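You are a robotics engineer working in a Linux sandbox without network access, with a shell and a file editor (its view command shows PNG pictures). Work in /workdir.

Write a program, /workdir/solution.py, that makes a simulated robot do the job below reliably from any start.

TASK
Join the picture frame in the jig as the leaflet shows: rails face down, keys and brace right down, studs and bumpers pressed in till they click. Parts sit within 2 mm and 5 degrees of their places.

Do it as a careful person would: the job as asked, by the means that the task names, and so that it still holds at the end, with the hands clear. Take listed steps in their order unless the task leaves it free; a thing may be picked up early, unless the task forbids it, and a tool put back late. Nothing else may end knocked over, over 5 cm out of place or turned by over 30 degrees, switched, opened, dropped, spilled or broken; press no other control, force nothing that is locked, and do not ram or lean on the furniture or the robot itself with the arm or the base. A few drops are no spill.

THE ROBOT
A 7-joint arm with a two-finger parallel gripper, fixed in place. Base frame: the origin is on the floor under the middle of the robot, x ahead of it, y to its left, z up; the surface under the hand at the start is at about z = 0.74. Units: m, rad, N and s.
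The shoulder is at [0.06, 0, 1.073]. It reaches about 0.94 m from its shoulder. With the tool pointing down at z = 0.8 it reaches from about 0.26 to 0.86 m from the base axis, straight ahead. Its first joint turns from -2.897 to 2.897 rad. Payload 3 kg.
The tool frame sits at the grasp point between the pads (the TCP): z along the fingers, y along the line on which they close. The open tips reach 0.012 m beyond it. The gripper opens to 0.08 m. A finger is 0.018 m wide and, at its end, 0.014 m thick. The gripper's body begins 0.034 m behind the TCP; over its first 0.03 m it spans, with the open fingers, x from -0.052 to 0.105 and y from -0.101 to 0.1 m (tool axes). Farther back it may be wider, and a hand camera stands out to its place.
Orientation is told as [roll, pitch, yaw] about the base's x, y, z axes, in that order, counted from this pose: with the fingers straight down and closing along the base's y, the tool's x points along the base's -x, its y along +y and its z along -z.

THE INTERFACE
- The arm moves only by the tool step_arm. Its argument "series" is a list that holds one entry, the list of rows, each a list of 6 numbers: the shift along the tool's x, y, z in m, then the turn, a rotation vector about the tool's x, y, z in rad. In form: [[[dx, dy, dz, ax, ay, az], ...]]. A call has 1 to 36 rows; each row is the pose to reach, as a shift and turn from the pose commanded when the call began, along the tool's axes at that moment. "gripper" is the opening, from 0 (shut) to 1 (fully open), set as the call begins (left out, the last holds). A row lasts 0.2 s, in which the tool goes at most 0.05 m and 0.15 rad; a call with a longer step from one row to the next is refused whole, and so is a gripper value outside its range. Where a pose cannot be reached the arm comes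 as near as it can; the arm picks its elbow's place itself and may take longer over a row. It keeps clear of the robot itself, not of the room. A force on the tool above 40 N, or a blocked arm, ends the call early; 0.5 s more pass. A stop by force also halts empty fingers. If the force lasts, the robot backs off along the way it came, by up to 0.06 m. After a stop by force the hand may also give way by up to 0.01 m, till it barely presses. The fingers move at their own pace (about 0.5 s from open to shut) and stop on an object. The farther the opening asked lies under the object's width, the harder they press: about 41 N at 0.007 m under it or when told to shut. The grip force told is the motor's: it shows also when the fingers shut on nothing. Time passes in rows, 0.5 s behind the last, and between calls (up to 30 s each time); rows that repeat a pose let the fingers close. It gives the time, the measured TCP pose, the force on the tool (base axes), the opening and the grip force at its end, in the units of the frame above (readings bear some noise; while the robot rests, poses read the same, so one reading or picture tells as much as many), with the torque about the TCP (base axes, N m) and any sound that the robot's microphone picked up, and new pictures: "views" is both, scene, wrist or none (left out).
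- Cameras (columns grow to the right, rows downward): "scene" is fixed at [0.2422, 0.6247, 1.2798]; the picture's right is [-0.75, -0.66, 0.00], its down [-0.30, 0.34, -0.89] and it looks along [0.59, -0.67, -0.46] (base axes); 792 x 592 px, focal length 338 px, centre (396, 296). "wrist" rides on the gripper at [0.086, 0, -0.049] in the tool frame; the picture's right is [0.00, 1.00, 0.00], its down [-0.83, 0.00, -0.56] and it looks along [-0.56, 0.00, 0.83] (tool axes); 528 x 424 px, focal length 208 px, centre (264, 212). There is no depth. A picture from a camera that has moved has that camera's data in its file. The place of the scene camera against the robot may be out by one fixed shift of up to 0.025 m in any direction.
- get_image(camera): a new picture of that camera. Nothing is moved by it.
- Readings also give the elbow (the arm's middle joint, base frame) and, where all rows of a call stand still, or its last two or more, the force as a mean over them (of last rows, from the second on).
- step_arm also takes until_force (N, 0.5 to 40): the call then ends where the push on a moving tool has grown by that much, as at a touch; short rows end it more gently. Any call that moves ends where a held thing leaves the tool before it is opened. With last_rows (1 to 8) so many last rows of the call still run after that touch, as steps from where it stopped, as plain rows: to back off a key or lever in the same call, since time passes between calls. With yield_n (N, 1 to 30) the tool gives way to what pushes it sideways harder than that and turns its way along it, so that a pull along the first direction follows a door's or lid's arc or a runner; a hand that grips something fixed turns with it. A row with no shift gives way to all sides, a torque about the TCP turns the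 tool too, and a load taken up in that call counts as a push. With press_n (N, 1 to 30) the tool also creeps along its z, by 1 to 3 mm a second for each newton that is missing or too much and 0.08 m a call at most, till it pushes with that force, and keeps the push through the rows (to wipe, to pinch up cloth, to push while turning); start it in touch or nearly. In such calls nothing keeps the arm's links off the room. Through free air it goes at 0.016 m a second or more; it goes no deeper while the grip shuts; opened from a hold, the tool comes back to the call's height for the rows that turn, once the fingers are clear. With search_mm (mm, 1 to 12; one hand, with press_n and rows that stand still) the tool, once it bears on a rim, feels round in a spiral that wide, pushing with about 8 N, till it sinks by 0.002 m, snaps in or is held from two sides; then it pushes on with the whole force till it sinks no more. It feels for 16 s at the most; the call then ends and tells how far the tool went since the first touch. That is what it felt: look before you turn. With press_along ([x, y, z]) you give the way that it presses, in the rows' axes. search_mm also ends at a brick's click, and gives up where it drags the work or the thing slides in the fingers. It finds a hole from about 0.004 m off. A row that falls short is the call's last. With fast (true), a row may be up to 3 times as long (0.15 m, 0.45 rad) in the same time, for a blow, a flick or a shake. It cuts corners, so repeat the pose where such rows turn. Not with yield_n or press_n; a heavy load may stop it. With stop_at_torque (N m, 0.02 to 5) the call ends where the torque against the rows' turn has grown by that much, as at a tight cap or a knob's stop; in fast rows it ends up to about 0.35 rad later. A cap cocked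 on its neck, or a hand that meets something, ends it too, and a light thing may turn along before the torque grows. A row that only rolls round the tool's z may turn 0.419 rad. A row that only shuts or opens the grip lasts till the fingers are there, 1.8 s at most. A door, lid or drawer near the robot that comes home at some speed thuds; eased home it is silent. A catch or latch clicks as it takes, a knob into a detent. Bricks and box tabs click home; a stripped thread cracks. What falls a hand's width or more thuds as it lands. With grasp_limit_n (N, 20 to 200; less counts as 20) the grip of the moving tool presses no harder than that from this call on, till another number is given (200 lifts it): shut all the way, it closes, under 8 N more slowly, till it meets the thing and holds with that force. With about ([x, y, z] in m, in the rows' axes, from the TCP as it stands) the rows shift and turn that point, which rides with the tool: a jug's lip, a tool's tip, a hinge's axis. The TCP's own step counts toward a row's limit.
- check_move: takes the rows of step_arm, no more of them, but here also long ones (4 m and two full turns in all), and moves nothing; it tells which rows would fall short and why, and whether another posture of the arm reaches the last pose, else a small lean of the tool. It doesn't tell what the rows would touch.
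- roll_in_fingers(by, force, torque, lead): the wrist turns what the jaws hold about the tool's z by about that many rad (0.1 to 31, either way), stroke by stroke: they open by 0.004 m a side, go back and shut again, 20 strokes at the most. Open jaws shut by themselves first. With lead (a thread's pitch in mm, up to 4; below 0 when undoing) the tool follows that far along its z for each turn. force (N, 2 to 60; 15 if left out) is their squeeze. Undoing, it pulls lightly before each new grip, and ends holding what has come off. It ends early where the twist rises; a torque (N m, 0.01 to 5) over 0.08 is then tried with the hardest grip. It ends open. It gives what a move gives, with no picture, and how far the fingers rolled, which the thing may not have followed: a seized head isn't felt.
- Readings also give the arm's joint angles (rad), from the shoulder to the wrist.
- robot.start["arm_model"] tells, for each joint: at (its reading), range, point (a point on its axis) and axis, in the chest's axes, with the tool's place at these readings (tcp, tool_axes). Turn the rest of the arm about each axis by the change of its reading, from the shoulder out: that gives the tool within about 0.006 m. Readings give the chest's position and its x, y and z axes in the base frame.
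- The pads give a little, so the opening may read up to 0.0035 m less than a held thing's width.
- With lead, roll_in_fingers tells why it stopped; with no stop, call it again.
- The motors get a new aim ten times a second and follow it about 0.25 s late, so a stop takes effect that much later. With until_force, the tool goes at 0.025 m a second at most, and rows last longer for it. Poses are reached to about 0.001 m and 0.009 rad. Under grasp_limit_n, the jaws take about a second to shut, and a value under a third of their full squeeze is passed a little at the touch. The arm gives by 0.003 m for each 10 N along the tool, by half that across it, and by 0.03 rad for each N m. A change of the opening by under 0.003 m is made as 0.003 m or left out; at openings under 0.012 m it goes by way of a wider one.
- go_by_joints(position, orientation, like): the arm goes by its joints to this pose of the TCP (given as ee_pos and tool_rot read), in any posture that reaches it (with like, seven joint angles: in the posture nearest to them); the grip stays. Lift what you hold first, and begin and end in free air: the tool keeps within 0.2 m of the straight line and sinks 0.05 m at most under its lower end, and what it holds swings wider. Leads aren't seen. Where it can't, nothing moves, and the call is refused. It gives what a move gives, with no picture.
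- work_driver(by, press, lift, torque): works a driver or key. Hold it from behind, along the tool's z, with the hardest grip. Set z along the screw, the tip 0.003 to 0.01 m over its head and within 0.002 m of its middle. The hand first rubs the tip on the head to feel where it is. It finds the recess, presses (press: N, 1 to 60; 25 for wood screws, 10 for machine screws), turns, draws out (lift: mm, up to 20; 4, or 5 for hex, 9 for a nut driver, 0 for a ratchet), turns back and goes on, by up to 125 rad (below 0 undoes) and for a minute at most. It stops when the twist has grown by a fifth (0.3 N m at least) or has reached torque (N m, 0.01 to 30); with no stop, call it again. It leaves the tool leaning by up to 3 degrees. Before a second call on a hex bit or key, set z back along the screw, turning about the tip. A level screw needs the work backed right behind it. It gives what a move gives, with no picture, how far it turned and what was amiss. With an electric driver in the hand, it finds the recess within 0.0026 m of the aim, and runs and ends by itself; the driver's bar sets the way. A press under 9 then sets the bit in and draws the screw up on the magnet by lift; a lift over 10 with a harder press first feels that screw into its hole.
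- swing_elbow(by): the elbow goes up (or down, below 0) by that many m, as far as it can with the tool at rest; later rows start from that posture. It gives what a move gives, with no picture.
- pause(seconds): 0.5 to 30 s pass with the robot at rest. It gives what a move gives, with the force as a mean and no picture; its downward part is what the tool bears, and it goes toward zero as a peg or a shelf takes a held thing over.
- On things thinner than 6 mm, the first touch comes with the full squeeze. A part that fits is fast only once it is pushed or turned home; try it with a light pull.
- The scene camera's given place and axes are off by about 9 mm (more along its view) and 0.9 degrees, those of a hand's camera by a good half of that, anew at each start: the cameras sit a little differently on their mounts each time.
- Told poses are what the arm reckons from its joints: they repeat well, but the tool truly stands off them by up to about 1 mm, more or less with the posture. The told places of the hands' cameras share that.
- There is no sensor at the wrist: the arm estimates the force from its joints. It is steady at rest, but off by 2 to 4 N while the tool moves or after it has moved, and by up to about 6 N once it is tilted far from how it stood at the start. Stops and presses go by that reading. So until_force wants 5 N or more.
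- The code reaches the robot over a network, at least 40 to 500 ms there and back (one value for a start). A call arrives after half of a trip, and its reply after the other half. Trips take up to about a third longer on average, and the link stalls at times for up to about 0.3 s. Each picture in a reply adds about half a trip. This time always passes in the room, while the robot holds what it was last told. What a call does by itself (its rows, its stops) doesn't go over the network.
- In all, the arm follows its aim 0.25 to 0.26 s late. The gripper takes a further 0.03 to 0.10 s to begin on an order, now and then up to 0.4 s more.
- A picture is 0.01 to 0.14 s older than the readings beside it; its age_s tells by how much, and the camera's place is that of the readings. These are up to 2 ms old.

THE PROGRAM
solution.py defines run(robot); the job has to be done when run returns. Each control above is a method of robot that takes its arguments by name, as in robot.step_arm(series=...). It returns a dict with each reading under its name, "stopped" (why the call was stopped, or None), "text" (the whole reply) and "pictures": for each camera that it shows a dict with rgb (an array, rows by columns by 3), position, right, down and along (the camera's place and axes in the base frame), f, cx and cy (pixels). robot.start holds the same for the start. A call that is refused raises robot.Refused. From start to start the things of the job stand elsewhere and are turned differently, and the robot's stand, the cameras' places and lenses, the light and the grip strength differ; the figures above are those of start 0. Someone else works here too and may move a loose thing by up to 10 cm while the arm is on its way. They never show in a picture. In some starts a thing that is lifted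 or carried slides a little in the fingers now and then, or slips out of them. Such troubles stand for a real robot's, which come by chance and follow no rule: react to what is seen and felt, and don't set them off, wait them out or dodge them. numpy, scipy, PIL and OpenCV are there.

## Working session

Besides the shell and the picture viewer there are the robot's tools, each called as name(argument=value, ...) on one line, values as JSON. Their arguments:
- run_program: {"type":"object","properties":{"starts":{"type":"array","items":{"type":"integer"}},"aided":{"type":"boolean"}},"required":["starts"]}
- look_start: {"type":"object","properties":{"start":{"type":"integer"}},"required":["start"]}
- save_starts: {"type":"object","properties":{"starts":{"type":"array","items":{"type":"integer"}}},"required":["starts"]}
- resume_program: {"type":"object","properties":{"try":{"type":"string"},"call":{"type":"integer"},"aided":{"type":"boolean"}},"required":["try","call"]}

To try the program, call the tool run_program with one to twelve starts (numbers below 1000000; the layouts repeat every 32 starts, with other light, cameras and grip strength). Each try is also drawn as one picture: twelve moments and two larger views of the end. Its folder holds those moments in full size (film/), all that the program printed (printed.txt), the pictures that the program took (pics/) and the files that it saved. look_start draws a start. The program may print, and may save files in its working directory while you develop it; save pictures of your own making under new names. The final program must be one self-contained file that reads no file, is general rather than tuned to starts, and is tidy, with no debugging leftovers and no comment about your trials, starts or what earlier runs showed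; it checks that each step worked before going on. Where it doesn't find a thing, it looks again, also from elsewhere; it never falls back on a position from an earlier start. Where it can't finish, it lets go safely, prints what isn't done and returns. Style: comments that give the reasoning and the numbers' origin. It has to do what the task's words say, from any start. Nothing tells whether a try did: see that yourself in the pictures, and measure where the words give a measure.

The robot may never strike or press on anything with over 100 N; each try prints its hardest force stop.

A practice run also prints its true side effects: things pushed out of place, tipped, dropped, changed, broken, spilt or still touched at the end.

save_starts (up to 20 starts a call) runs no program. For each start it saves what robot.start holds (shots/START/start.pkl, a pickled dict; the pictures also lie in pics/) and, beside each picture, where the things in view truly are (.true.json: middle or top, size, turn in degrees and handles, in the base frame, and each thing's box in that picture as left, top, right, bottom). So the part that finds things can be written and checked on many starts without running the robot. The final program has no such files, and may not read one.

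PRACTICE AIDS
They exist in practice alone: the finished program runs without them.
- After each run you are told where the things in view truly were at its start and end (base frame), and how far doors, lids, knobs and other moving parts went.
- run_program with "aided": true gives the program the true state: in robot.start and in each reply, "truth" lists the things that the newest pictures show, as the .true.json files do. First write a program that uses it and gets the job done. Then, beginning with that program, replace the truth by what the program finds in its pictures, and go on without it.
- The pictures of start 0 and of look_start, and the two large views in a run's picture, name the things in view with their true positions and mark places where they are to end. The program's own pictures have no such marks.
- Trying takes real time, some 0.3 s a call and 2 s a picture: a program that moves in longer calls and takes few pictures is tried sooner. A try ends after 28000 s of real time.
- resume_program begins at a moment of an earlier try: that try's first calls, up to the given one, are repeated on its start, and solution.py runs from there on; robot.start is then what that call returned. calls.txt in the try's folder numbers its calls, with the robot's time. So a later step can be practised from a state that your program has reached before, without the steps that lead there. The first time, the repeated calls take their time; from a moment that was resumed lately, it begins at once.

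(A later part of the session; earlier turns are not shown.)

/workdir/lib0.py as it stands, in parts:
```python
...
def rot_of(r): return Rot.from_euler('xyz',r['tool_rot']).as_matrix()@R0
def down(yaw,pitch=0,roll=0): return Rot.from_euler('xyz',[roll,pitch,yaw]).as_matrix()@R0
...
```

```bash
cd /workdir; for s in 0 2 12 13 14 15; do echo "== $s"; grep -h "REL\|not seen" runs/006_start$s/printed.txt | sed 's/   REL [a-z]* [a-z]* //; s/ \[0\..*//; s/\. */ /g; s/  */ /g' | paste -sd'|' | cut -c1-700; grep " go " runs/006_start$s/printed.txt | grep -v "None" | cut -c1-260; done; grep "^grip\|^lift" runs/006_start0/printed.txt | cut -c1-200; grep "^\[" runs/006_start0/printed.txt | cut -c1-120
```

```text
== 0
[ 0 0 51 ] 0 0 0|[-0 2 14 ] 0 0 0|[-1 2 15 ] 0 0 0|[-1 3 15 ] 0 0 0|[-0 2 15 ] 86 0 0|[-0 2 15 ] 0 0 0|[-1 2 61 ] 0 0 0|[ 0 -0 42 ] -90 0 0|[ 1 -1 13 ] -90 0 0|[ 0 -0 13 ] -90 0 0|[ 1 -1 12 ] -90 0 0|[ 0 -1 13 ] -5 0 0|[ 1 -1 13 ] -89 0 0|[-0 -0 52 ] -90 0 0|[-0 -0 42 ] -90 0 0|[ 0 0 12 ] -90 0 0|[ 0 -1 12 ] -89 0 0|[ 0 -1 12 ] -90 0 0|[ 0 -0 12 ] -4 0 0|[ 0 -0 13 ] -90 0 0|[ 0 0 52 ] -90 0 0|[-1 -0 51 ] 0 0 0|[ 2 1 24 ] 0 0 0|[-1 1 42 ] 0 0 0|[-21 327 50 ] 0 0 0|[-327 4 51 ] 0 0 0|[-0 1 52 ] 0 0 0|[-0 1 62 ] 0 0 0
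down go [ 0.725 -0.224  0.77 ] -> [0.7252, -0.2243, 0.7744] [0.002, 0.002, 0.004] stopped in row 2: the force on the tool changed by as much as was asked; the commanded pose now lies on the row's line, as far along as the tool got [0.4, 1.9, 0.8] 0.0267 41.0 
down go [ 0.56  -0.415  0.777] -> [0.56, -0.4148, 0.7806] [0.005, -0.002, 0.005] stopped in row 2: the force on the tool changed by as much as was asked; the commanded pose now lies on the row's line, as far along as the tool got [-0.3, 1.5, 0.9] 0.0189 40.7 
down go [ 0.61  -0.415  0.777] -> [0.6102, -0.4146, 0.7807] [0.0, 0.004, 0.002] stopped in row 2: the force on the tool changed by as much as was asked; the commanded pose now lies on the row's line, as far along as the tool got [1.7, 0.9, 1.0] 0.0189 40.7 
 go [0.675 0.296 0.774] -> [0.6756, 0.2964, 0.7828] [0.004, 0.005, -0.002] stopped in row 2: the force on the tool changed by as much as was asked; the commanded pose now lies on the row's line, as far along as the tool got [-1.0, 1.3, 2.1] 0.042 0.0 
down go [0.675 0.296 0.77 ] -> [0.6751, 0.2963, 0.7827] [0.002, 0.004, -0.003] stopped in row 2: the force on the tool changed by as much as was asked; the commanded pose now lies on the row's line, as far along as the tool got [0.3, 2.1, 1.5] 0.0 31.7 
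 go [ 0.655 -0.03   0.76 ] -> [0.6544, -0.0301, 0.7737] [0.0, 0.002, -0.009] stopped in row 2: the force on the tool changed by as much as was asked; the commanded pose now lies on the row's line, as far along as the tool got [1.4, 2.5, 1.9] 0.0 31.8 
== 2
[ 0 0 51 ] 0 0 0|[-0 3 15 ] 0 0 0|[ 1 3 15 ] 0 0 0|[-0 2 15 ] 0 0 0|[-0 3 15 ] 86 0 0|[-0 3 14 ] 1 0 0|[ 0 3 61 ] 0 0 0|[ 0 -1 42 ] -90 0 0|[ 0 0 13 ] -91 0 0|[-0 0 13 ] -91 0 0|[ 1 -0 13 ] -91 0 0|[ 0 0 13 ] -5 0 0|[ 0 -0 13 ] -90 0 0|[-0 -0 52 ] -91 0 0|[ 0 -0 42 ] -90 0 0|[ 0 1 13 ] -90 0 0|[ 0 0 12 ] -90 0 0|[ 1 0 12 ] -90 0 0|[-0 -0 13 ] -5 0 0|[ 1 -0 13 ] -90 0 0|[ 0 -0 52 ] -90 0 0|[ 1 1 51 ] 0 0 0|[ 3 0 23 ] 0 0 0|[ 0 1 51 ] 0 0 0|[-18 354 50 ] 0 0 0|[-354 7 52 ] 0 0 0|[-1 1 51 ] 0 0 0|[-0 3 61 ] 0 0 0
down go [ 0.725 -0.224  0.77 ] -> [0.7249, -0.2235, 0.7744] [0.002, 0.0, -0.007] stopped in row 3: the force on the tool changed by as much as was asked; the commanded pose now lies on the row's line, as far along as the tool got [-0.8, 0.5, 1.9] 0.0264 43.0 
down go [ 0.56  -0.415  0.777] -> [0.5601, -0.4149, 0.7811] [0.0, 0.002, -0.003] stopped in row 2: the force on the tool changed by as much as was asked; the commanded pose now lies on the row's line, as far along as the tool got [-0.2, 0.8, 2.8] 0.0186 42.8 
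down go [ 0.61  -0.415  0.777] -> [0.6103, -0.4148, 0.7802] [-0.002, -0.002, 0.0] stopped in row 2: the force on the tool changed by as much as was asked; the commanded pose now lies on the row's line, as far along as the tool got [-0.2, -0.3, 1.6] 0.0189 43.3
 go [0.673 0.323 0.774] -> [0.6732, 0.3231, 0.7823] [0.004, -0.004, 0.0] stopped in row 2: the force on the tool changed by as much as was asked; the commanded pose now lies on the row's line, as far along as the tool got [0.7, 0.5, 1.0] 0.042 0.0 
grip go [0.673 0.323 0.774] -> [0.6756, 0.3237, 0.7822] [-0.003, -0.002, 0.0] stopped in row 3: the force on the tool passed its limit at 40 N (the readings are from after the stop); the commanded pose is now the measured one [0.0, 0.9, 0.6] 0.0 0.0 
down go [0.673 0.323 0.77 ] -> [0.6733, 0.3228, 0.7822] [0.002, 0.002, -0.002] stopped in row 2: the force on the tool changed by as much as was asked; the commanded pose now lies on the row's line, as far along as the tool got [-0.2, -0.7, 1.1] 0.0 0.5 
 go [0.6733 0.3228 0.7822] -> [0.6733, 0.322, 0.7826] [-0.002, -0.004, -0.002] stopped in row 2: the force on the tool passed its limit at 40 N (the readings are from after the stop); the commanded pose is now the measured one [-0.2, 0.2, -0.1] 0.0159 0.1 
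 go [ 0.655 -0.03   0.76 ] -> [0.6558, -0.0298, 0.7734] [-0.002, 0.007, 0.002] stopped in row 1: the force on the tool passed its limit at 40 N (the readings are from after the stop); the commanded pose is now the measured one [-0.3, 1.3, -0.9] 0.0 0.1 
== 12
[-0 -1 51 ] 0 0 0|[ 0 2 15 ] 0 0 0|[-0 2 15 ] 0 0 0|[-1 2 15 ] 0 0 0|[ 0 3 15 ] 86 0 0|[ 0 2 15 ] 1 0 0|[-1 3 61 ] 0 0 0|[ 0 -1 42 ] -90 0 0|[ 0 -1 13 ] -90 0 1|[ 0 -0 13 ] -90 0 1|[-1 -1 13 ] -90 0 1|[ 0 0 13 ] -4 0 1|[ 0 -0 13 ] -90 0 1|[-2 1 52 ] -90 0 0|[-1 -0 42 ] -90 0 0|[ 0 -1 13 ] -90 0 0|[ 0 -0 12 ] -90 0 0|[-0 -1 12 ] -90 0 0|[-0 0 13 ] -4 0 0|[-0 -1 13 ] -89 0 0|[-0 0 52 ] -90 0 0|[ 1 1 51 ] 0 0 0|[ 0 2 15 ] 0 0 1|[ 0 1 15 ] 0 0 1|[ 1 1 14 ] 0 0 1|[ 1 3 15 ] 86 0 1|[-0 1 15 ] 1 0 1|[ 0 2 61 ] 0 0 0
down go [ 0.675 -0.174  0.77 ] -> [0.6759, -0.173, 0.7745] [0.0, -0.001, -0.006] stopped in row 2: the force on the tool changed by as much as was asked; the commanded pose now lies on the row's line, as far along as the tool got [-0.5, 0.8, 1.7] 0.0266 34.0 
down go [ 0.51  -0.365  0.777] -> [0.511, -0.365, 0.7813] [0.005, 0.0, 0.0] stopped in row 2: the force on the tool changed by as much as was asked; the commanded pose now lies on the row's line, as far along as the tool got [0.3, 2.2, 1.1] 0.0189 33.5 
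down go [ 0.56  -0.365  0.777] -> [0.5597, -0.3646, 0.7804] [0.005, -0.007, -0.007] stopped in row 2: the force on the tool changed by as much as was asked; the commanded pose now lies on the row's line, as far along as the tool got [-0.6, 0.7, 1.6] 0.019 34.0
down go [0.625 0.346 0.77 ] -> [0.6251, 0.346, 0.7741] [-0.004, 0.002, -0.005] stopped in row 3: the force on the tool changed by as much as was asked; the commanded pose now lies on the row's line, as far along as the tool got [-1.0, 1.3, 1.8] 0.0265 34.0 
 go [0.605 0.02  0.76 ] -> [0.6048, 0.0199, 0.7735] [-0.001, 0.002, -0.005] stopped in row 1: the force on the tool changed by as much as was asked; the commanded pose now lies on the row's line, as far along as the tool got [0.0, 1.4, 0.4] 0.0 26.0 
== 13
[ 1 0 51 ] 12 0 0|[ 0 3 14 ] 12 0 0|[ 1 2 14 ] 12 0 0|[ 2 3 14 ] 1 0 0|[ 1 2 14 ] 86 0 1|[ 1 3 14 ] 12 0 0|[ 1 2 61 ] 12 0 0|[-0 -1 42 ] -90 0 0|[ 0 -0 13 ] -90 0 0|[ 0 0 12 ] -90 0 1|[ 0 -0 13 ] -90 0 0|[ 0 0 12 ] -4 0 0|[-0 -0 13 ] -90 0 0|[-0 -0 53 ] -90 0 0|[-0 -0 42 ] -90 0 0|[ 1 -0 13 ] -90 0 0|[ 1 -0 13 ] -90 0 0|[ 1 0 14 ] -90 0 0|[ 1 0 13 ] -4 0 0|[ 1 0 13 ] -90 0 0|[ 1 -1 52 ] -90 0 0|[ 1 0 51 ] 0 0 0|[ 0 2 16 ] 0 0 0|[ 0 2 15 ] 0 0 0|[-0 3 15 ] 0 0 1|[-0 3 16 ] 86 0 0|[-0 3 15 ] 0 0 0|[-0 3 61 ] 0 0 0
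down go [ 0.699 -0.177  0.77 ] -> [0.699, -0.1776, 0.7736] [-0.002, 0.002, 0.213] stopped in row 2: the force on the tool changed by as much as was asked; the commanded pose now lies on the row's line, as far along as the tool got [0.5, 0.6, 0.8] 0.0266 31.0 
down go [ 0.51  -0.365  0.777] -> [0.5097, -0.3647, 0.7805] [0.002, 0.005, -0.002] stopped in row 2: the force on the tool changed by as much as was asked; the commanded pose now lies on the row's line, as far along as the tool got [0.0, -0.1, 1.5] 0.0192 30.8
down go [ 0.56  -0.365  0.777] -> [0.5601, -0.3658, 0.7811] [0.0, 0.0, -0.004] stopped in row 2: the force on the tool changed by as much as was asked; the commanded pose now lies on the row's line, as far along as the tool got [0.1, 0.6, 1.1] 0.0189 30.9 
down go [0.625 0.346 0.77 ] -> [0.6248, 0.3461, 0.7748] [0.002, -0.003, 0.002] stopped in row 3: the force on the tool changed by as much as was asked; the commanded pose now lies on the row's line, as far along as the tool got [0.0, -0.8, 1.0] 0.0266 30.9 
 go [0.605 0.02  0.76 ] -> [0.6045, 0.0204, 0.7736] [0.0, 0.0, -0.01] stopped in row 1: the force on the tool changed by as much as was asked; the commanded pose now lies on the row's line, as far along as the tool got [0.0, 0.0, 1.4] 0.0 23.7 
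== 14
[-0 -0 51 ] 0 0 0|[ 0 3 16 ] 0 0 0|[-0 3 15 ] 0 0 1|[ 0 2 15 ] 0 0 0|[-0 3 14 ] 86 0 0|[ 0 3 15 ] 0 0 1|[ 0 3 61 ] 0 0 0|[ 0 -0 42 ] -90 0 0|[-1 0 12 ] -90 0 0|[ 0 -0 13 ] -90 0 0|[-0 0 13 ] -90 0 0|[-1 0 12 ] -4 0 0|[-0 -0 12 ] -90 0 0|[-1 -1 52 ] -90 0 0|[-0 -0 41 ] -90 0 0|[-0 0 14 ] -90 0 0|[ 0 0 14 ] -90 0 0|[-0 -0 13 ] -90 0 1|[ 0 -1 13 ] -4 0 1|[ 1 0 14 ] -90 0 1|[-0 -2 52 ] -90 0 0|[ 0 1 51 ] 0 0 0|[-0 3 15 ] 0 0 0|[-2 7 51 ] 0 0 0|[-21 334 50 ] 0 0 0|[-333 1 52 ] 0 0 0|[-2 7 50 ] 0 0 0|[-2 7 61 ] 0 0 0
down go [ 0.675 -0.324  0.77 ] -> [0.6745, -0.3236, 0.7747] [0.002, -0.003, -0.002] stopped in row 2: the force on the tool changed by as much as was asked; the commanded pose now lies on the row's line, as far along as the tool got [-0.2, 0.6, 2.2] 0.0267 38.
down go [ 0.51  -0.515  0.777] -> [0.5104, -0.515, 0.7805] [0.005, 0.002, 0.004] stopped in row 2: the force on the tool changed by as much as was asked; the commanded pose now lies on the row's line, as far along as the tool got [1.1, 0.7, 1.5] 0.0191 38.0 
down go [ 0.56  -0.515  0.777] -> [0.5601, -0.5153, 0.7817] [0.003, -0.002, -0.004] stopped in row 2: the force on the tool changed by as much as was asked; the commanded pose now lies on the row's line, as far along as the tool got [0.1, 1.4, 1.2] 0.0189 38.1
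lift go [0.625 0.196 0.81 ] -> [0.625, 0.196, 0.81] [-0.005, -0.002, -0.007] stopped in row 3: the held thing left the tool; the commanded pose is now the measured one [0.5, 0.6, -0.3] 0.0 27.4 
down go [0.625 0.196 0.77 ] -> [0.6249, 0.1957, 0.7825] [0.0, 0.002, -0.002] stopped in row 1: the force on the tool changed by as much as was asked; the commanded pose now lies on the row's line, as far along as the tool got [-0.1, -0.3, 1.9] 0.0 26.9 
 go [ 0.605 -0.13   0.76 ] -> [0.6051, -0.1306, 0.7738] [0.002, 0.003, -0.005] stopped in row 2: the force on the tool changed by as much as was asked; the commanded pose now lies on the row's line, as far along as the tool got [-0.9, 0.5, 1.3] 0.0 28.8 
== 15
[ 1 -0 51 ] 0 0 0|[-0 3 15 ] 0 0 0|[ 0 3 15 ] 0 0 0|[-0 3 15 ] 0 0 0|[-0 2 15 ] 86 0 0|[-0 3 15 ] 0 0 0|[ 1 3 61 ] 0 0 0|[ 0 0 41 ] -90 0 0|[ 0 0 13 ] -90 0 1|[ 0 -0 13 ] -90 0 1|[ 0 1 13 ] -90 0 1|[ 1 -1 12 ] -4 0 1|[-0 0 13 ] -90 0 1|[-1 1 52 ] -91 0 0|[ 0 -1 42 ] -84 0 0|[-0 1 13 ] -84 0 0|[-1 0 13 ] -84 0 0|[-0 0 13 ] -90 0 0|[ 0 -1 13 ] -4 0 0|[-1 0 12 ] -84 0 1|[-0 1 52 ] -84 0 0|[-1 0 51 ] 0 0 0|[ 0 3 16 ] 0 0 0|[-0 3 16 ] 0 0 1|[-0 2 15 ] 0 0 0|[ 0 1 16 ] 86 0 0|[ 0 3 15 ] 0 0 0|[ 0 3 61 ] 0 0 0
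down go [ 0.725 -0.224  0.77 ] -> [0.7246, -0.2236, 0.7744] [-0.002, 0.002, 0.002] stopped in row 3: the force on the tool changed by as much as was asked; the commanded pose now lies on the row's line, as far along as the tool got [0.8, -0.9, 4.2] 0.0267 24.4
down go [ 0.56  -0.415  0.777] -> [0.5611, -0.4147, 0.7808] [0.005, -0.007, -0.007] stopped in row 2: the force on the tool changed by as much as was asked; the commanded pose now lies on the row's line, as far along as the tool got [0.3, -1.3, 3.0] 0.019 23.7
down go [ 0.58  -0.41   0.777] -> [0.5799, -0.4095, 0.7803] [0.002, -0.003, 0.11] stopped in row 2: the force on the tool changed by as much as was asked; the commanded pose now lies on the row's line, as far along as the tool got [0.9, -3.3, 4.0] 0.0194 23.9 
down go [0.675 0.296 0.77 ] -> [0.6744, 0.2962, 0.7743] [0.001, 0.0, 0.005] stopped in row 3: the force on the tool changed by as much as was asked; the commanded pose now lies on the row's line, as far along as the tool got [0.0, -2.0, 2.4] 0.0265 23.9 
 go [ 0.655 -0.03   0.76 ] -> [0.6545, -0.0296, 0.7732] [-0.002, 0.002, -0.003] stopped in row 2: the force on the tool changed by as much as was asked; the commanded pose now lies on the row's line, as far along as the tool got [-0.2, -2.1, 2.5] 0.0 18.8 
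grip go [ 0.725 -0.224  0.774] -> [0.7257, -0.2239, 0.7745] [-0.008, 0.002, 0.004] None [-0.4, 0.7, 1.4] 0.0267 40.7 
lift go [ 0.725 -0.224  0.81 ] -> [0.7243, -0.2244, 0.8097] [0.004, -0.005, 0.004] None [0.4, 1.3, 0.0] 0.0267 41.0 
grip_width: 0.0267
gripper_force: 41.0
grip go [ 0.56  -0.415  0.781] -> [0.5606, -0.4152, 0.7812] [0.0, 0.0, 0.005] None [0.2, 2.8, -0.5] 0.0189 40.9 
lift go [ 0.56  -0.415  0.81 ] -> [0.5603, -0.415, 0.8101] [0.0, 0.0, -0.003] None [1.0, 0.8, 0.3] 0.0189 41.0 
grip_width: 0.0189
gripper_force: 40.7
grip go [ 0.61  -0.415  0.781] -> [0.6101, -0.415, 0.7804] [-0.002, 0.005, -0.006] None [-0.3, 2.4, 0.4] 0.0189 40.9 
lift go [ 0.61  -0.415  0.81 ] -> [0.6103, -0.4152, 0.8104] [0.002, 0.0, 0.004] None [0.0, 0.9, 0.1] 0.0189 41.0 
grip_width: 0.0189
gripper_force: 40.7
grip go [0.675 0.296 0.774] -> [0.6766, 0.2955, 0.7827] [0.0, -0.004, -0.003] None [-2.6, -0.6, 16.3] 0.0 31.9 
lift go [0.675 0.296 0.81 ] -> [0.6737, 0.2962, 0.8007] [-0.003, 0.004, 0.005] None [0.9, 1.8, -0.7] 0.0 31.9 
grip_width: 0.0
gripper_force: 31.7
grip_width: 0.0
gripper_force: 31.8
grip_width: 0.0
gripper_force: 31.9
[0.0001, 0, 0, 0, 0, 0] [0.655, -0.0302, 0.8001] [0.0, 0.004, 0.0] [0.0, 3.0, 0.1]
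[0.0001, 0, 0, 0, 0, 0] [0.655, -0.0302, 0.8002] [0.0, 0.004, 0.0] [-0.1, 3.1, 0.0]
[0.0001, 0, 0, 0, 0, 0] [0.655, -0.0302, 0.8002] [0.0, 0.004, 0.0] [0.0, 3.1, 0.2]
[0.0001, 0, 0, 0, 0, 0] [0.655, -0.0302, 0.8002] [0.0, 0.004, 0.0] [-0.1, 3.1, 0.1]
[0.0001, 0, 0, 0, 0, 0] [0.655, -0.0302, 0.8002] [0.0, 0.004, 0.0] [0.0, 3.1, 0.1]
[0.0001, 0, 0, 0, 0, 0] [0.655, -0.0302, 0.8002] [0.0, 0.004, 0.0] [0.0, 3.1, 0.1]
[0.0001, 0, 0, 0, 0, 0] [0.655, -0.0302, 0.8002] [0.0, 0.004, 0.0] [0.0, 3.1, 0.1]
[0.0001, 0, 0, 0, 0, 0] [0.655, -0.0302, 0.8002] [0.0, 0.004, 0.0] [0.0, 3.1, 0.2]
[0, 0.0002, 0, 0, 0, 0] [0.655, -0.0302, 0.8002] [0.0, 0.004, 0.0] [-0.1, 3.2, 0.1]
[0, 0.0002, 0, 0, 0, 0] [0.6542, -0.0295, 0.8003] [0.0, 0.004, 0.0] [0.0, 2.3, 0.1]
[0, 0.0002, 0, 0, 0, 0] [0.6543, -0.0296, 0.8004] [0.0, 0.004, 0.0] [0.0, 2.5, 0.1]
[0, 0.0002, 0, 0, 0, 0] [0.6542, -0.0296, 0.8004] [0.0, 0.004, 0.0] [0.0, 2.4, 0.3]
[0, 0.0002, 0, 0, 0, 0] [0.6543, -0.0295, 0.8004] [0.0, 0.004, 0.0] [-0.1, 2.3, 0.2]
[0, 0, 0, 0, 0, 0.002] [0.6543, -0.0296, 0.8004] [0.0, 0.004, 0.0] [-0.1, 2.4, 0.1]
[0, 0, 0, 0, 0, 0.002] [0.6543, -0.0296, 0.8004] [0.0, 0.004, 0.0] [-0.1, 2.4, 0.2]
[0, 0, 0, 0, 0, 0.002] [0.6543, -0.0296, 0.8004] [0.0, 0.004, -0.009] [-0.3, 2.2, -0.8]
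[0, 0, 0, 0, 0, 0.002] [0.6542, -0.0296, 0.8003] [0.0, 0.004, -0.009] [-0.3, 2.1, -0.8]
[0, 0, 0, 0, 0, 0.002] [0.6543, -0.0296, 0.8004] [0.0, 0.004, -0.009] [-0.2, 2.1, -0.8]
[0, 0, 0, 0, 0, 0] [0.6543, -0.0296, 0.8004] [0.0, 0.004, -0.009] [-0.3, 2.2, -0.8]
[0, 0, 0, 0, 0, 0] [0.6543, -0.0295, 0.8004] [0.0, 0.004, -0.009] [-0.3, 2.2, -0.8]
[0, 0, 0, 0, 0, 0] [0.6543, -0.0296, 0.8004] [0.0, 0.004, -0.009] [-0.4, 2.2, -0.8]
[0, 0, 0, 0, 0, 0] [0.6545, -0.0299, 0.7737] [0.0, 0.002, -0.009] [1.8, 3.1, 1.2]
[0, 0, 0, 0, 0, 0] [0.6546, -0.0299, 0.7737] [0.0, 0.002, -0.009] [1.8, 3.2, 1.2]
[0, 0, 0.001, 0, 0, 0] [0.655, -0.0293, 0.774] [0.0, 0.002, -0.009] [1.0, 3.0, 3.9]
[0, 0, 0.001, 0, 0, 0] [0.655, -0.0293, 0.774] [0.0, 0.0, -0.009] [-0.3, 3.1, 6.2]
[0, 0, 0.001, 0, 0, 0] [0.655, -0.0293, 0.774] [0.0, 0.0, -0.009] [-1.1, 3.0, 8.4]
[0, 0, 0.001, 0, 0, 0] [0.6551, -0.0293, 0.774] [0.0, 0.0, -0.009] [-2.0, 3.0, 10.7]
[0, 0, -0.001, 0, 0, 0] [0.6551, -0.0293, 0.774] [0.0, 0.0, -0.009] [-1.0, 3.0, 8.5]
[0, 0, -0.001, 0, 0, 0] [0.6551, -0.0293, 0.774] [0.0, 0.0, -0.009] [-0.1, 2.9, 6.2]
[0, 0, -0.001, 0, 0, 0] [0.6551, -0.0293, 0.774] [0.0, 0.002, -0.009] [0.9, 3.0, 4.2]
[0, 0, -0.001, 0, 0, 0] [0.655, -0.0293, 0.774] [0.0, 0.002, -0.009] [1.8, 3.2, 1.4]
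[0, 0, -0.001, 0, 0, 0] [0.6548, -0.0294, 0.7748] [0.0, 0.002, -0.009] [2.2, 3.7, 0.6]
[0, 0, -0.001, 0, 0, 0] [0.6549, -0.0296, 0.7758] [0.0, 0.002, -0.009] [2.4, 3.7, 0.7]
[0, 0, -0.001, 0, 0, 0] [0.6549, -0.0297, 0.7767] [0.0, 0.002, -0.009] [2.0, 3.0, 0.1]
```

```bash
cd /workdir; cat > explore.py <<'E'
def run(robot):
    rng=np.random.default_rng(0)
    st={'p':np.array(robot.start['ee_pos']),'R':rot_of(robot.start)}
    log=[]
    def path(ps,R=None,tag=None,**k):
        R=st['R'] if R is None else R
        rv=Rot.from_matrix(st['R'].T@R).as_rotvec(); n=len(ps)
        rows=[list(map(float,np.r_[st['R'].T@(p-st['p']),rv*(i+1)/n])) for i,p in enumerate(ps)]
        r=robot.step_arm(series=[rows],**k); st['p']=ps[-1]; st['R']=R
        e=(np.array(r['ee_pos'])-st['p'])*1e3; er=Rot.from_matrix(rot_of(r)@R.T).as_rotvec()*1e3
        log.append((tag,e,er,r['joint angles'],r['stopped']))
    def line(p,n,R=None,**k): path([st['p']+(p-st['p'])*(i+1)/n for i in range(n)],R,**k)
    Z=np.array([0,0,1e-3])
    for k in range(10):
        p=np.array([.655,-.03,.83])+rng.uniform(-1,1,3)*[.08,.1,0]
        line(p,16,down(rng.uniform(-.9,.9)),tag='far')
        for d in (1.2,2.2,4,10):
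            line(st['p']-d*Z,1,tag='down%.1f'%d)
        line(st['p']-6*Z,6,tag='6x1')
        line(st['p']-6*Z,12,tag='12x.5')
        line(st['p']-6.6*Z,3,tag='3x2.2')
        line(st['p']+20*Z,1,tag='up20')
        line(st['p']+[.0015,0,0],1,tag='x1.5')
        line(st['p']+[0,.0025,0],1,tag='y2.5')
        line(st['p']-2.2*Z,1,tag='uf2.2',until_force=6)
        line(st['p']-6.6*Z,3,tag='uf3x2.2',until_force=6)
        line(st['p'],1,Rot.from_rotvec([0,0,.02]).as_matrix()@st['R'],tag='yaw.02')
        line(st['p'],5,tag='rest')
    pickle.dump(log,open('log.pkl','wb'))
E
cat lib0.py explore.py > solution.py
```

```text
(no output)
```

run_program(starts=[0], aided=true)

```text
start 0: the program ran to its end; ended at 203 s after 150 calls; force stops 0; side effects: none; picture: runs/007_start0/film.png
truly, at the start (base frame, m): bottom rail middle [0.699, 0.373, 0.759], turned 166.0 degrees; plain rail middle [0.675, 0.296, 0.759], turned 0.0 degrees; short rail middle [0.737, 0.232, 0.759], turned 167.0 degrees; short rail middle [0.725, -0.224, 0.759], turned 0.0 degrees; dovetail key middle [0.56, -0.415, 0.768], turned -90.0 degrees; dovetail key middle [0.61, -0.415, 0.768], turned -90.0 degrees; dovetail key middle [0.66, -0.415, 0.768], turned -90.0 degrees; dovetail key middle [0.71, -0.415, 0.768], turned -90.0 degrees; pine brace middle [0.757, -0.314, 0.756], turned -108.0 degrees; hanging stud middle [0.486, -0.264, 0.748], turned -115.0 degrees; rubber bumper middle [0.511, 0.253, 0.759], turned -38.0 degrees; hanging stud middle [0.586, -0.345, 0.757], turned 119.0 degrees; rubber bumper middle [0.493, 0.129, 0.75], turned -118.0 degrees; corner jig middle [0.655, -0.03, 0.759], turned -90.0 degrees; green work board middle [0.675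, -0.03, 0.751], turned -90.0 degrees
truly, at the end (base frame, m): bottom rail middle [0.699, 0.373, 0.759], turned 166.0 degrees; plain rail middle [0.675, 0.296, 0.759], turned 0.0 degrees; short rail middle [0.737, 0.232, 0.759], turned 167.0 degrees; short rail middle [0.725, -0.224, 0.759], turned 0.0 degrees; pine brace middle [0.757, -0.314, 0.756], turned -108.0 degrees; hanging stud middle [0.486, -0.264, 0.748], turned -115.0 degrees; rubber bumper middle [0.511, 0.253, 0.759], turned -38.0 degrees; hanging stud middle [0.586, -0.345, 0.757], turned 119.0 degrees; rubber bumper middle [0.493, 0.129, 0.75], turned -118.0 degrees; corner jig middle [0.655, -0.03, 0.759], turned -90.0 degrees; green work board middle [0.675, -0.03, 0.751], turned -90.0 degrees; joining leaflet middle [0.945, -0.03, 0.873], turned -90.0 degrees
```

```bash
cd /workdir; python3 - <<'E'
import pickle,numpy as np,glob
np.set_printoptions(suppress=True,linewidth=200,precision=2)
L=pickle.load(open(sorted(glob.glob('runs/*_start0/log.pkl'))[-1],'rb'))
for t in dict.fromkeys(l[0] for l in L):
    E=np.array([np.r_[l[1],l[2]] for l in L if l[0]==t]); print('%-8s'%t,E.mean(0),E.std(0))
for l in L[15:45]: print('%-8s'%l[0],l[1],l[2].round(0),l[3],l[4])
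E
```

```text
far      [ 0.34 -0.31  0.09 -1.1  -0.16  0.22] [0.25 0.31 0.35 3.01 4.21 2.23]
down1.2  [ 0.14 -0.21 -0.05 -1.08 -0.32 -0.68] [0.23 0.36 0.23 2.3  3.06 1.96]
down2.2  [ 0.22 -0.24  0.04 -1.1  -0.43 -0.38] [0.23 0.36 0.23 2.51 2.96 1.92]
down4.0  [ 0.18 -0.23 -0.13 -0.97 -0.35 -0.58] [0.2  0.37 0.21 2.38 3.28 1.84]
down10.0 [ 0.14 -0.35 -0.03 -0.82 -0.27 -0.78] [0.34 0.25 0.22 2.86 2.96 2.19]
6x1      [ 0.21 -0.27 -0.01 -0.97 -0.16 -0.58] [0.23 0.26 0.23 2.38 2.89 2.21]
12x.5    [ 0.07 -0.32 -0.03 -0.94 -0.07 -0.38] [0.17 0.29 0.37 2.35 2.81 1.92]
3x2.2    [ 0.17 -0.22 -0.08 -1.09  0.12 -0.58] [0.24 0.34 0.26 2.47 3.16 1.63]
up20     [ 0.01 -0.35 -0.25 -1.17 -1.25 -1.08] [0.3  0.21 0.27 2.45 1.79 1.41]
x1.5     [-0.08 -0.48 -0.31 -1.39 -0.26 -0.78] [0.2  0.26 0.3  2.5  2.13 1.51]
y2.5     [ 0.16 -0.22 -0.11 -1.38 -0.6  -0.58] [0.22 0.26 0.22 2.58 2.03 1.84]
uf2.2    [ 0.2  -0.33 -0.07 -1.03 -1.11 -0.58] [0.23 0.27 0.28 2.51 1.79 1.84]
uf3x2.2  [ 0.33 -0.23  0.11 -1.08 -1.3  -0.58] [0.26 0.22 0.22 2.55 1.68 1.84]
yaw.02   [ 0.28 -0.21  0.12 -1.19 -1.14 -1.78] [0.24 0.24 0.18 2.85 1.87 2.13]
rest     [ 0.28 -0.21  0.14 -1.03 -1.26 -1.98] [0.24 0.21 0.17 2.87 1.74 1.9 ]
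far      [ 0.18 -0.55 -0.3 ] [-6.  1.  1.] [0.161, 0.628, -0.084, 1.827, 0.068, 0.691, -0.374] None
down1.2  [-0.02 -0.55 -0.1 ] [-4.  0. -1.] [0.161, 0.63, -0.084, 1.827, 0.07, 0.688, -0.374] None
down2.2  [ 0.28 -0.65 -0.2 ] [-5. -0. -1.] [0.159, 0.634, -0.084, 1.827, 0.07, 0.684, -0.374] None
down4.0  [ 0.18 -0.75 -0.4 ] [-4.  0. -1.] [0.159, 0.642, -0.082, 1.824, 0.072, 0.679, -0.374] None
down10.0 [ 0.58 -0.65  0.  ] [-5. -0. -1.] [0.157, 0.661, -0.08, 1.82, 0.073, 0.663, -0.375] None
6x1      [ 0.28 -0.65 -0.2 ] [-4.  0. -1.] [0.155, 0.674, -0.079, 1.819, 0.073, 0.653, -0.375] None
12x.5    [-0.02 -0.45  0.4 ] [-4.  0. -1.] [0.155, 0.684, -0.079, 1.817, 0.073, 0.644, -0.375] None
3x2.2    [ 0.18 -0.25  0.  ] [-5. -0. -1.] [0.154, 0.7, -0.077, 1.812, 0.075, 0.634, -0.375] None
up20     [-0.42 -0.45 -0.8 ] [-5. -0. -1.] [0.155, 0.658, -0.079, 1.824, 0.07, 0.661, -0.374] None
x1.5     [-0.22 -0.85 -0.8 ] [-5.  1. -1.] [0.155, 0.663, -0.079, 1.815, 0.07, 0.667, -0.374] None
y2.5     [ 0.28 -0.35  0.  ] [-5.  1. -1.] [0.159, 0.661, -0.079, 1.815, 0.07, 0.668, -0.368] None
uf2.2    [ 0.28 -0.15  0.1 ] [-5. -0. -1.] [0.159, 0.667, -0.077, 1.813, 0.07, 0.665, -0.368] None
uf3x2.2  [ 0.58 -0.15  0.3 ] [-5. -0. -1.] [0.157, 0.681, -0.077, 1.81, 0.07, 0.654, -0.368] None
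yaw.02   [ 0.48 -0.25  0.2 ] [-5. -0. -4.] [0.154, 0.681, -0.073, 1.81, 0.066, 0.654, -0.384] None
rest     [ 0.48 -0.15  0.2 ] [-5. -0. -4.] [0.154, 0.681, -0.073, 1.81, 0.066, 0.654, -0.384] None
far      [-0.08 -0.61  0.1 ] [-1. -5.  0.] [0.421, 0.552, -0.328, 2.007, 0.291, 0.623, 0.796] None
down1.2  [-0.18 -0.51  0.  ] [-2. -4.  3.] [0.421, 0.555, -0.326, 2.005, 0.291, 0.621, 0.794] None
down2.2  [-0.28 -0.61  0.  ] [-2. -4.  3.] [0.419, 0.56, -0.325, 2.005, 0.293, 0.618, 0.792] None
down4.0  [-0.28 -0.31 -0.2 ] [-2. -4.  3.] [0.415, 0.567, -0.321, 2.004, 0.297, 0.613, 0.789] None
down10.0 [ 0.22 -0.51 -0.3 ] [-2. -4.  3.] [0.408, 0.59, -0.312, 1.998, 0.305, 0.593, 0.784] None
6x1      [-0.08 -0.61 -0.1 ] [-2. -4.  3.] [0.405, 0.602, -0.307, 1.995, 0.311, 0.585, 0.78] None
12x.5    [ 0.32 -0.41  0.5 ] [-2. -4.  3.] [0.401, 0.616, -0.302, 1.99, 0.316, 0.576, 0.777] None
3x2.2    [ 0.52 -0.11  0.2 ] [-2. -4.  1.] [0.396, 0.63, -0.295, 1.986, 0.321, 0.565, 0.773] None
up20     [-0.18 -0.31 -0.3 ] [-2. -4.  1.] [0.408, 0.586, -0.312, 1.998, 0.304, 0.597, 0.785] None
x1.5     [ 0.02 -0.51 -0.6 ] [-2. -4.  1.] [0.407, 0.59, -0.312, 1.991, 0.304, 0.6, 0.785] None
y2.5     [ 0.32 -0.21 -0.3 ] [-2. -4.  3.] [0.41, 0.592, -0.311, 1.991, 0.304, 0.6, 0.791] None
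uf2.2    [ 0.12 -0.51 -0.3 ] [-2. -4.  3.] [0.408, 0.595, -0.309, 1.99, 0.305, 0.597, 0.789] None
uf3x2.2  [ 0.42 -0.41 -0.2 ] [-2. -4.  3.] [0.405, 0.611, -0.304, 1.986, 0.311, 0.586, 0.785] None
yaw.02   [ 0.42 -0.41  0.  ] [-2. -4.  1.] [0.401, 0.609, -0.3, 1.986, 0.307, 0.585, 0.77] None
rest     [ 0.42 -0.41  0.  ] [-2. -4.  1.] [0.401, 0.609, -0.3, 1.986, 0.307, 0.585, 0.77] None
```

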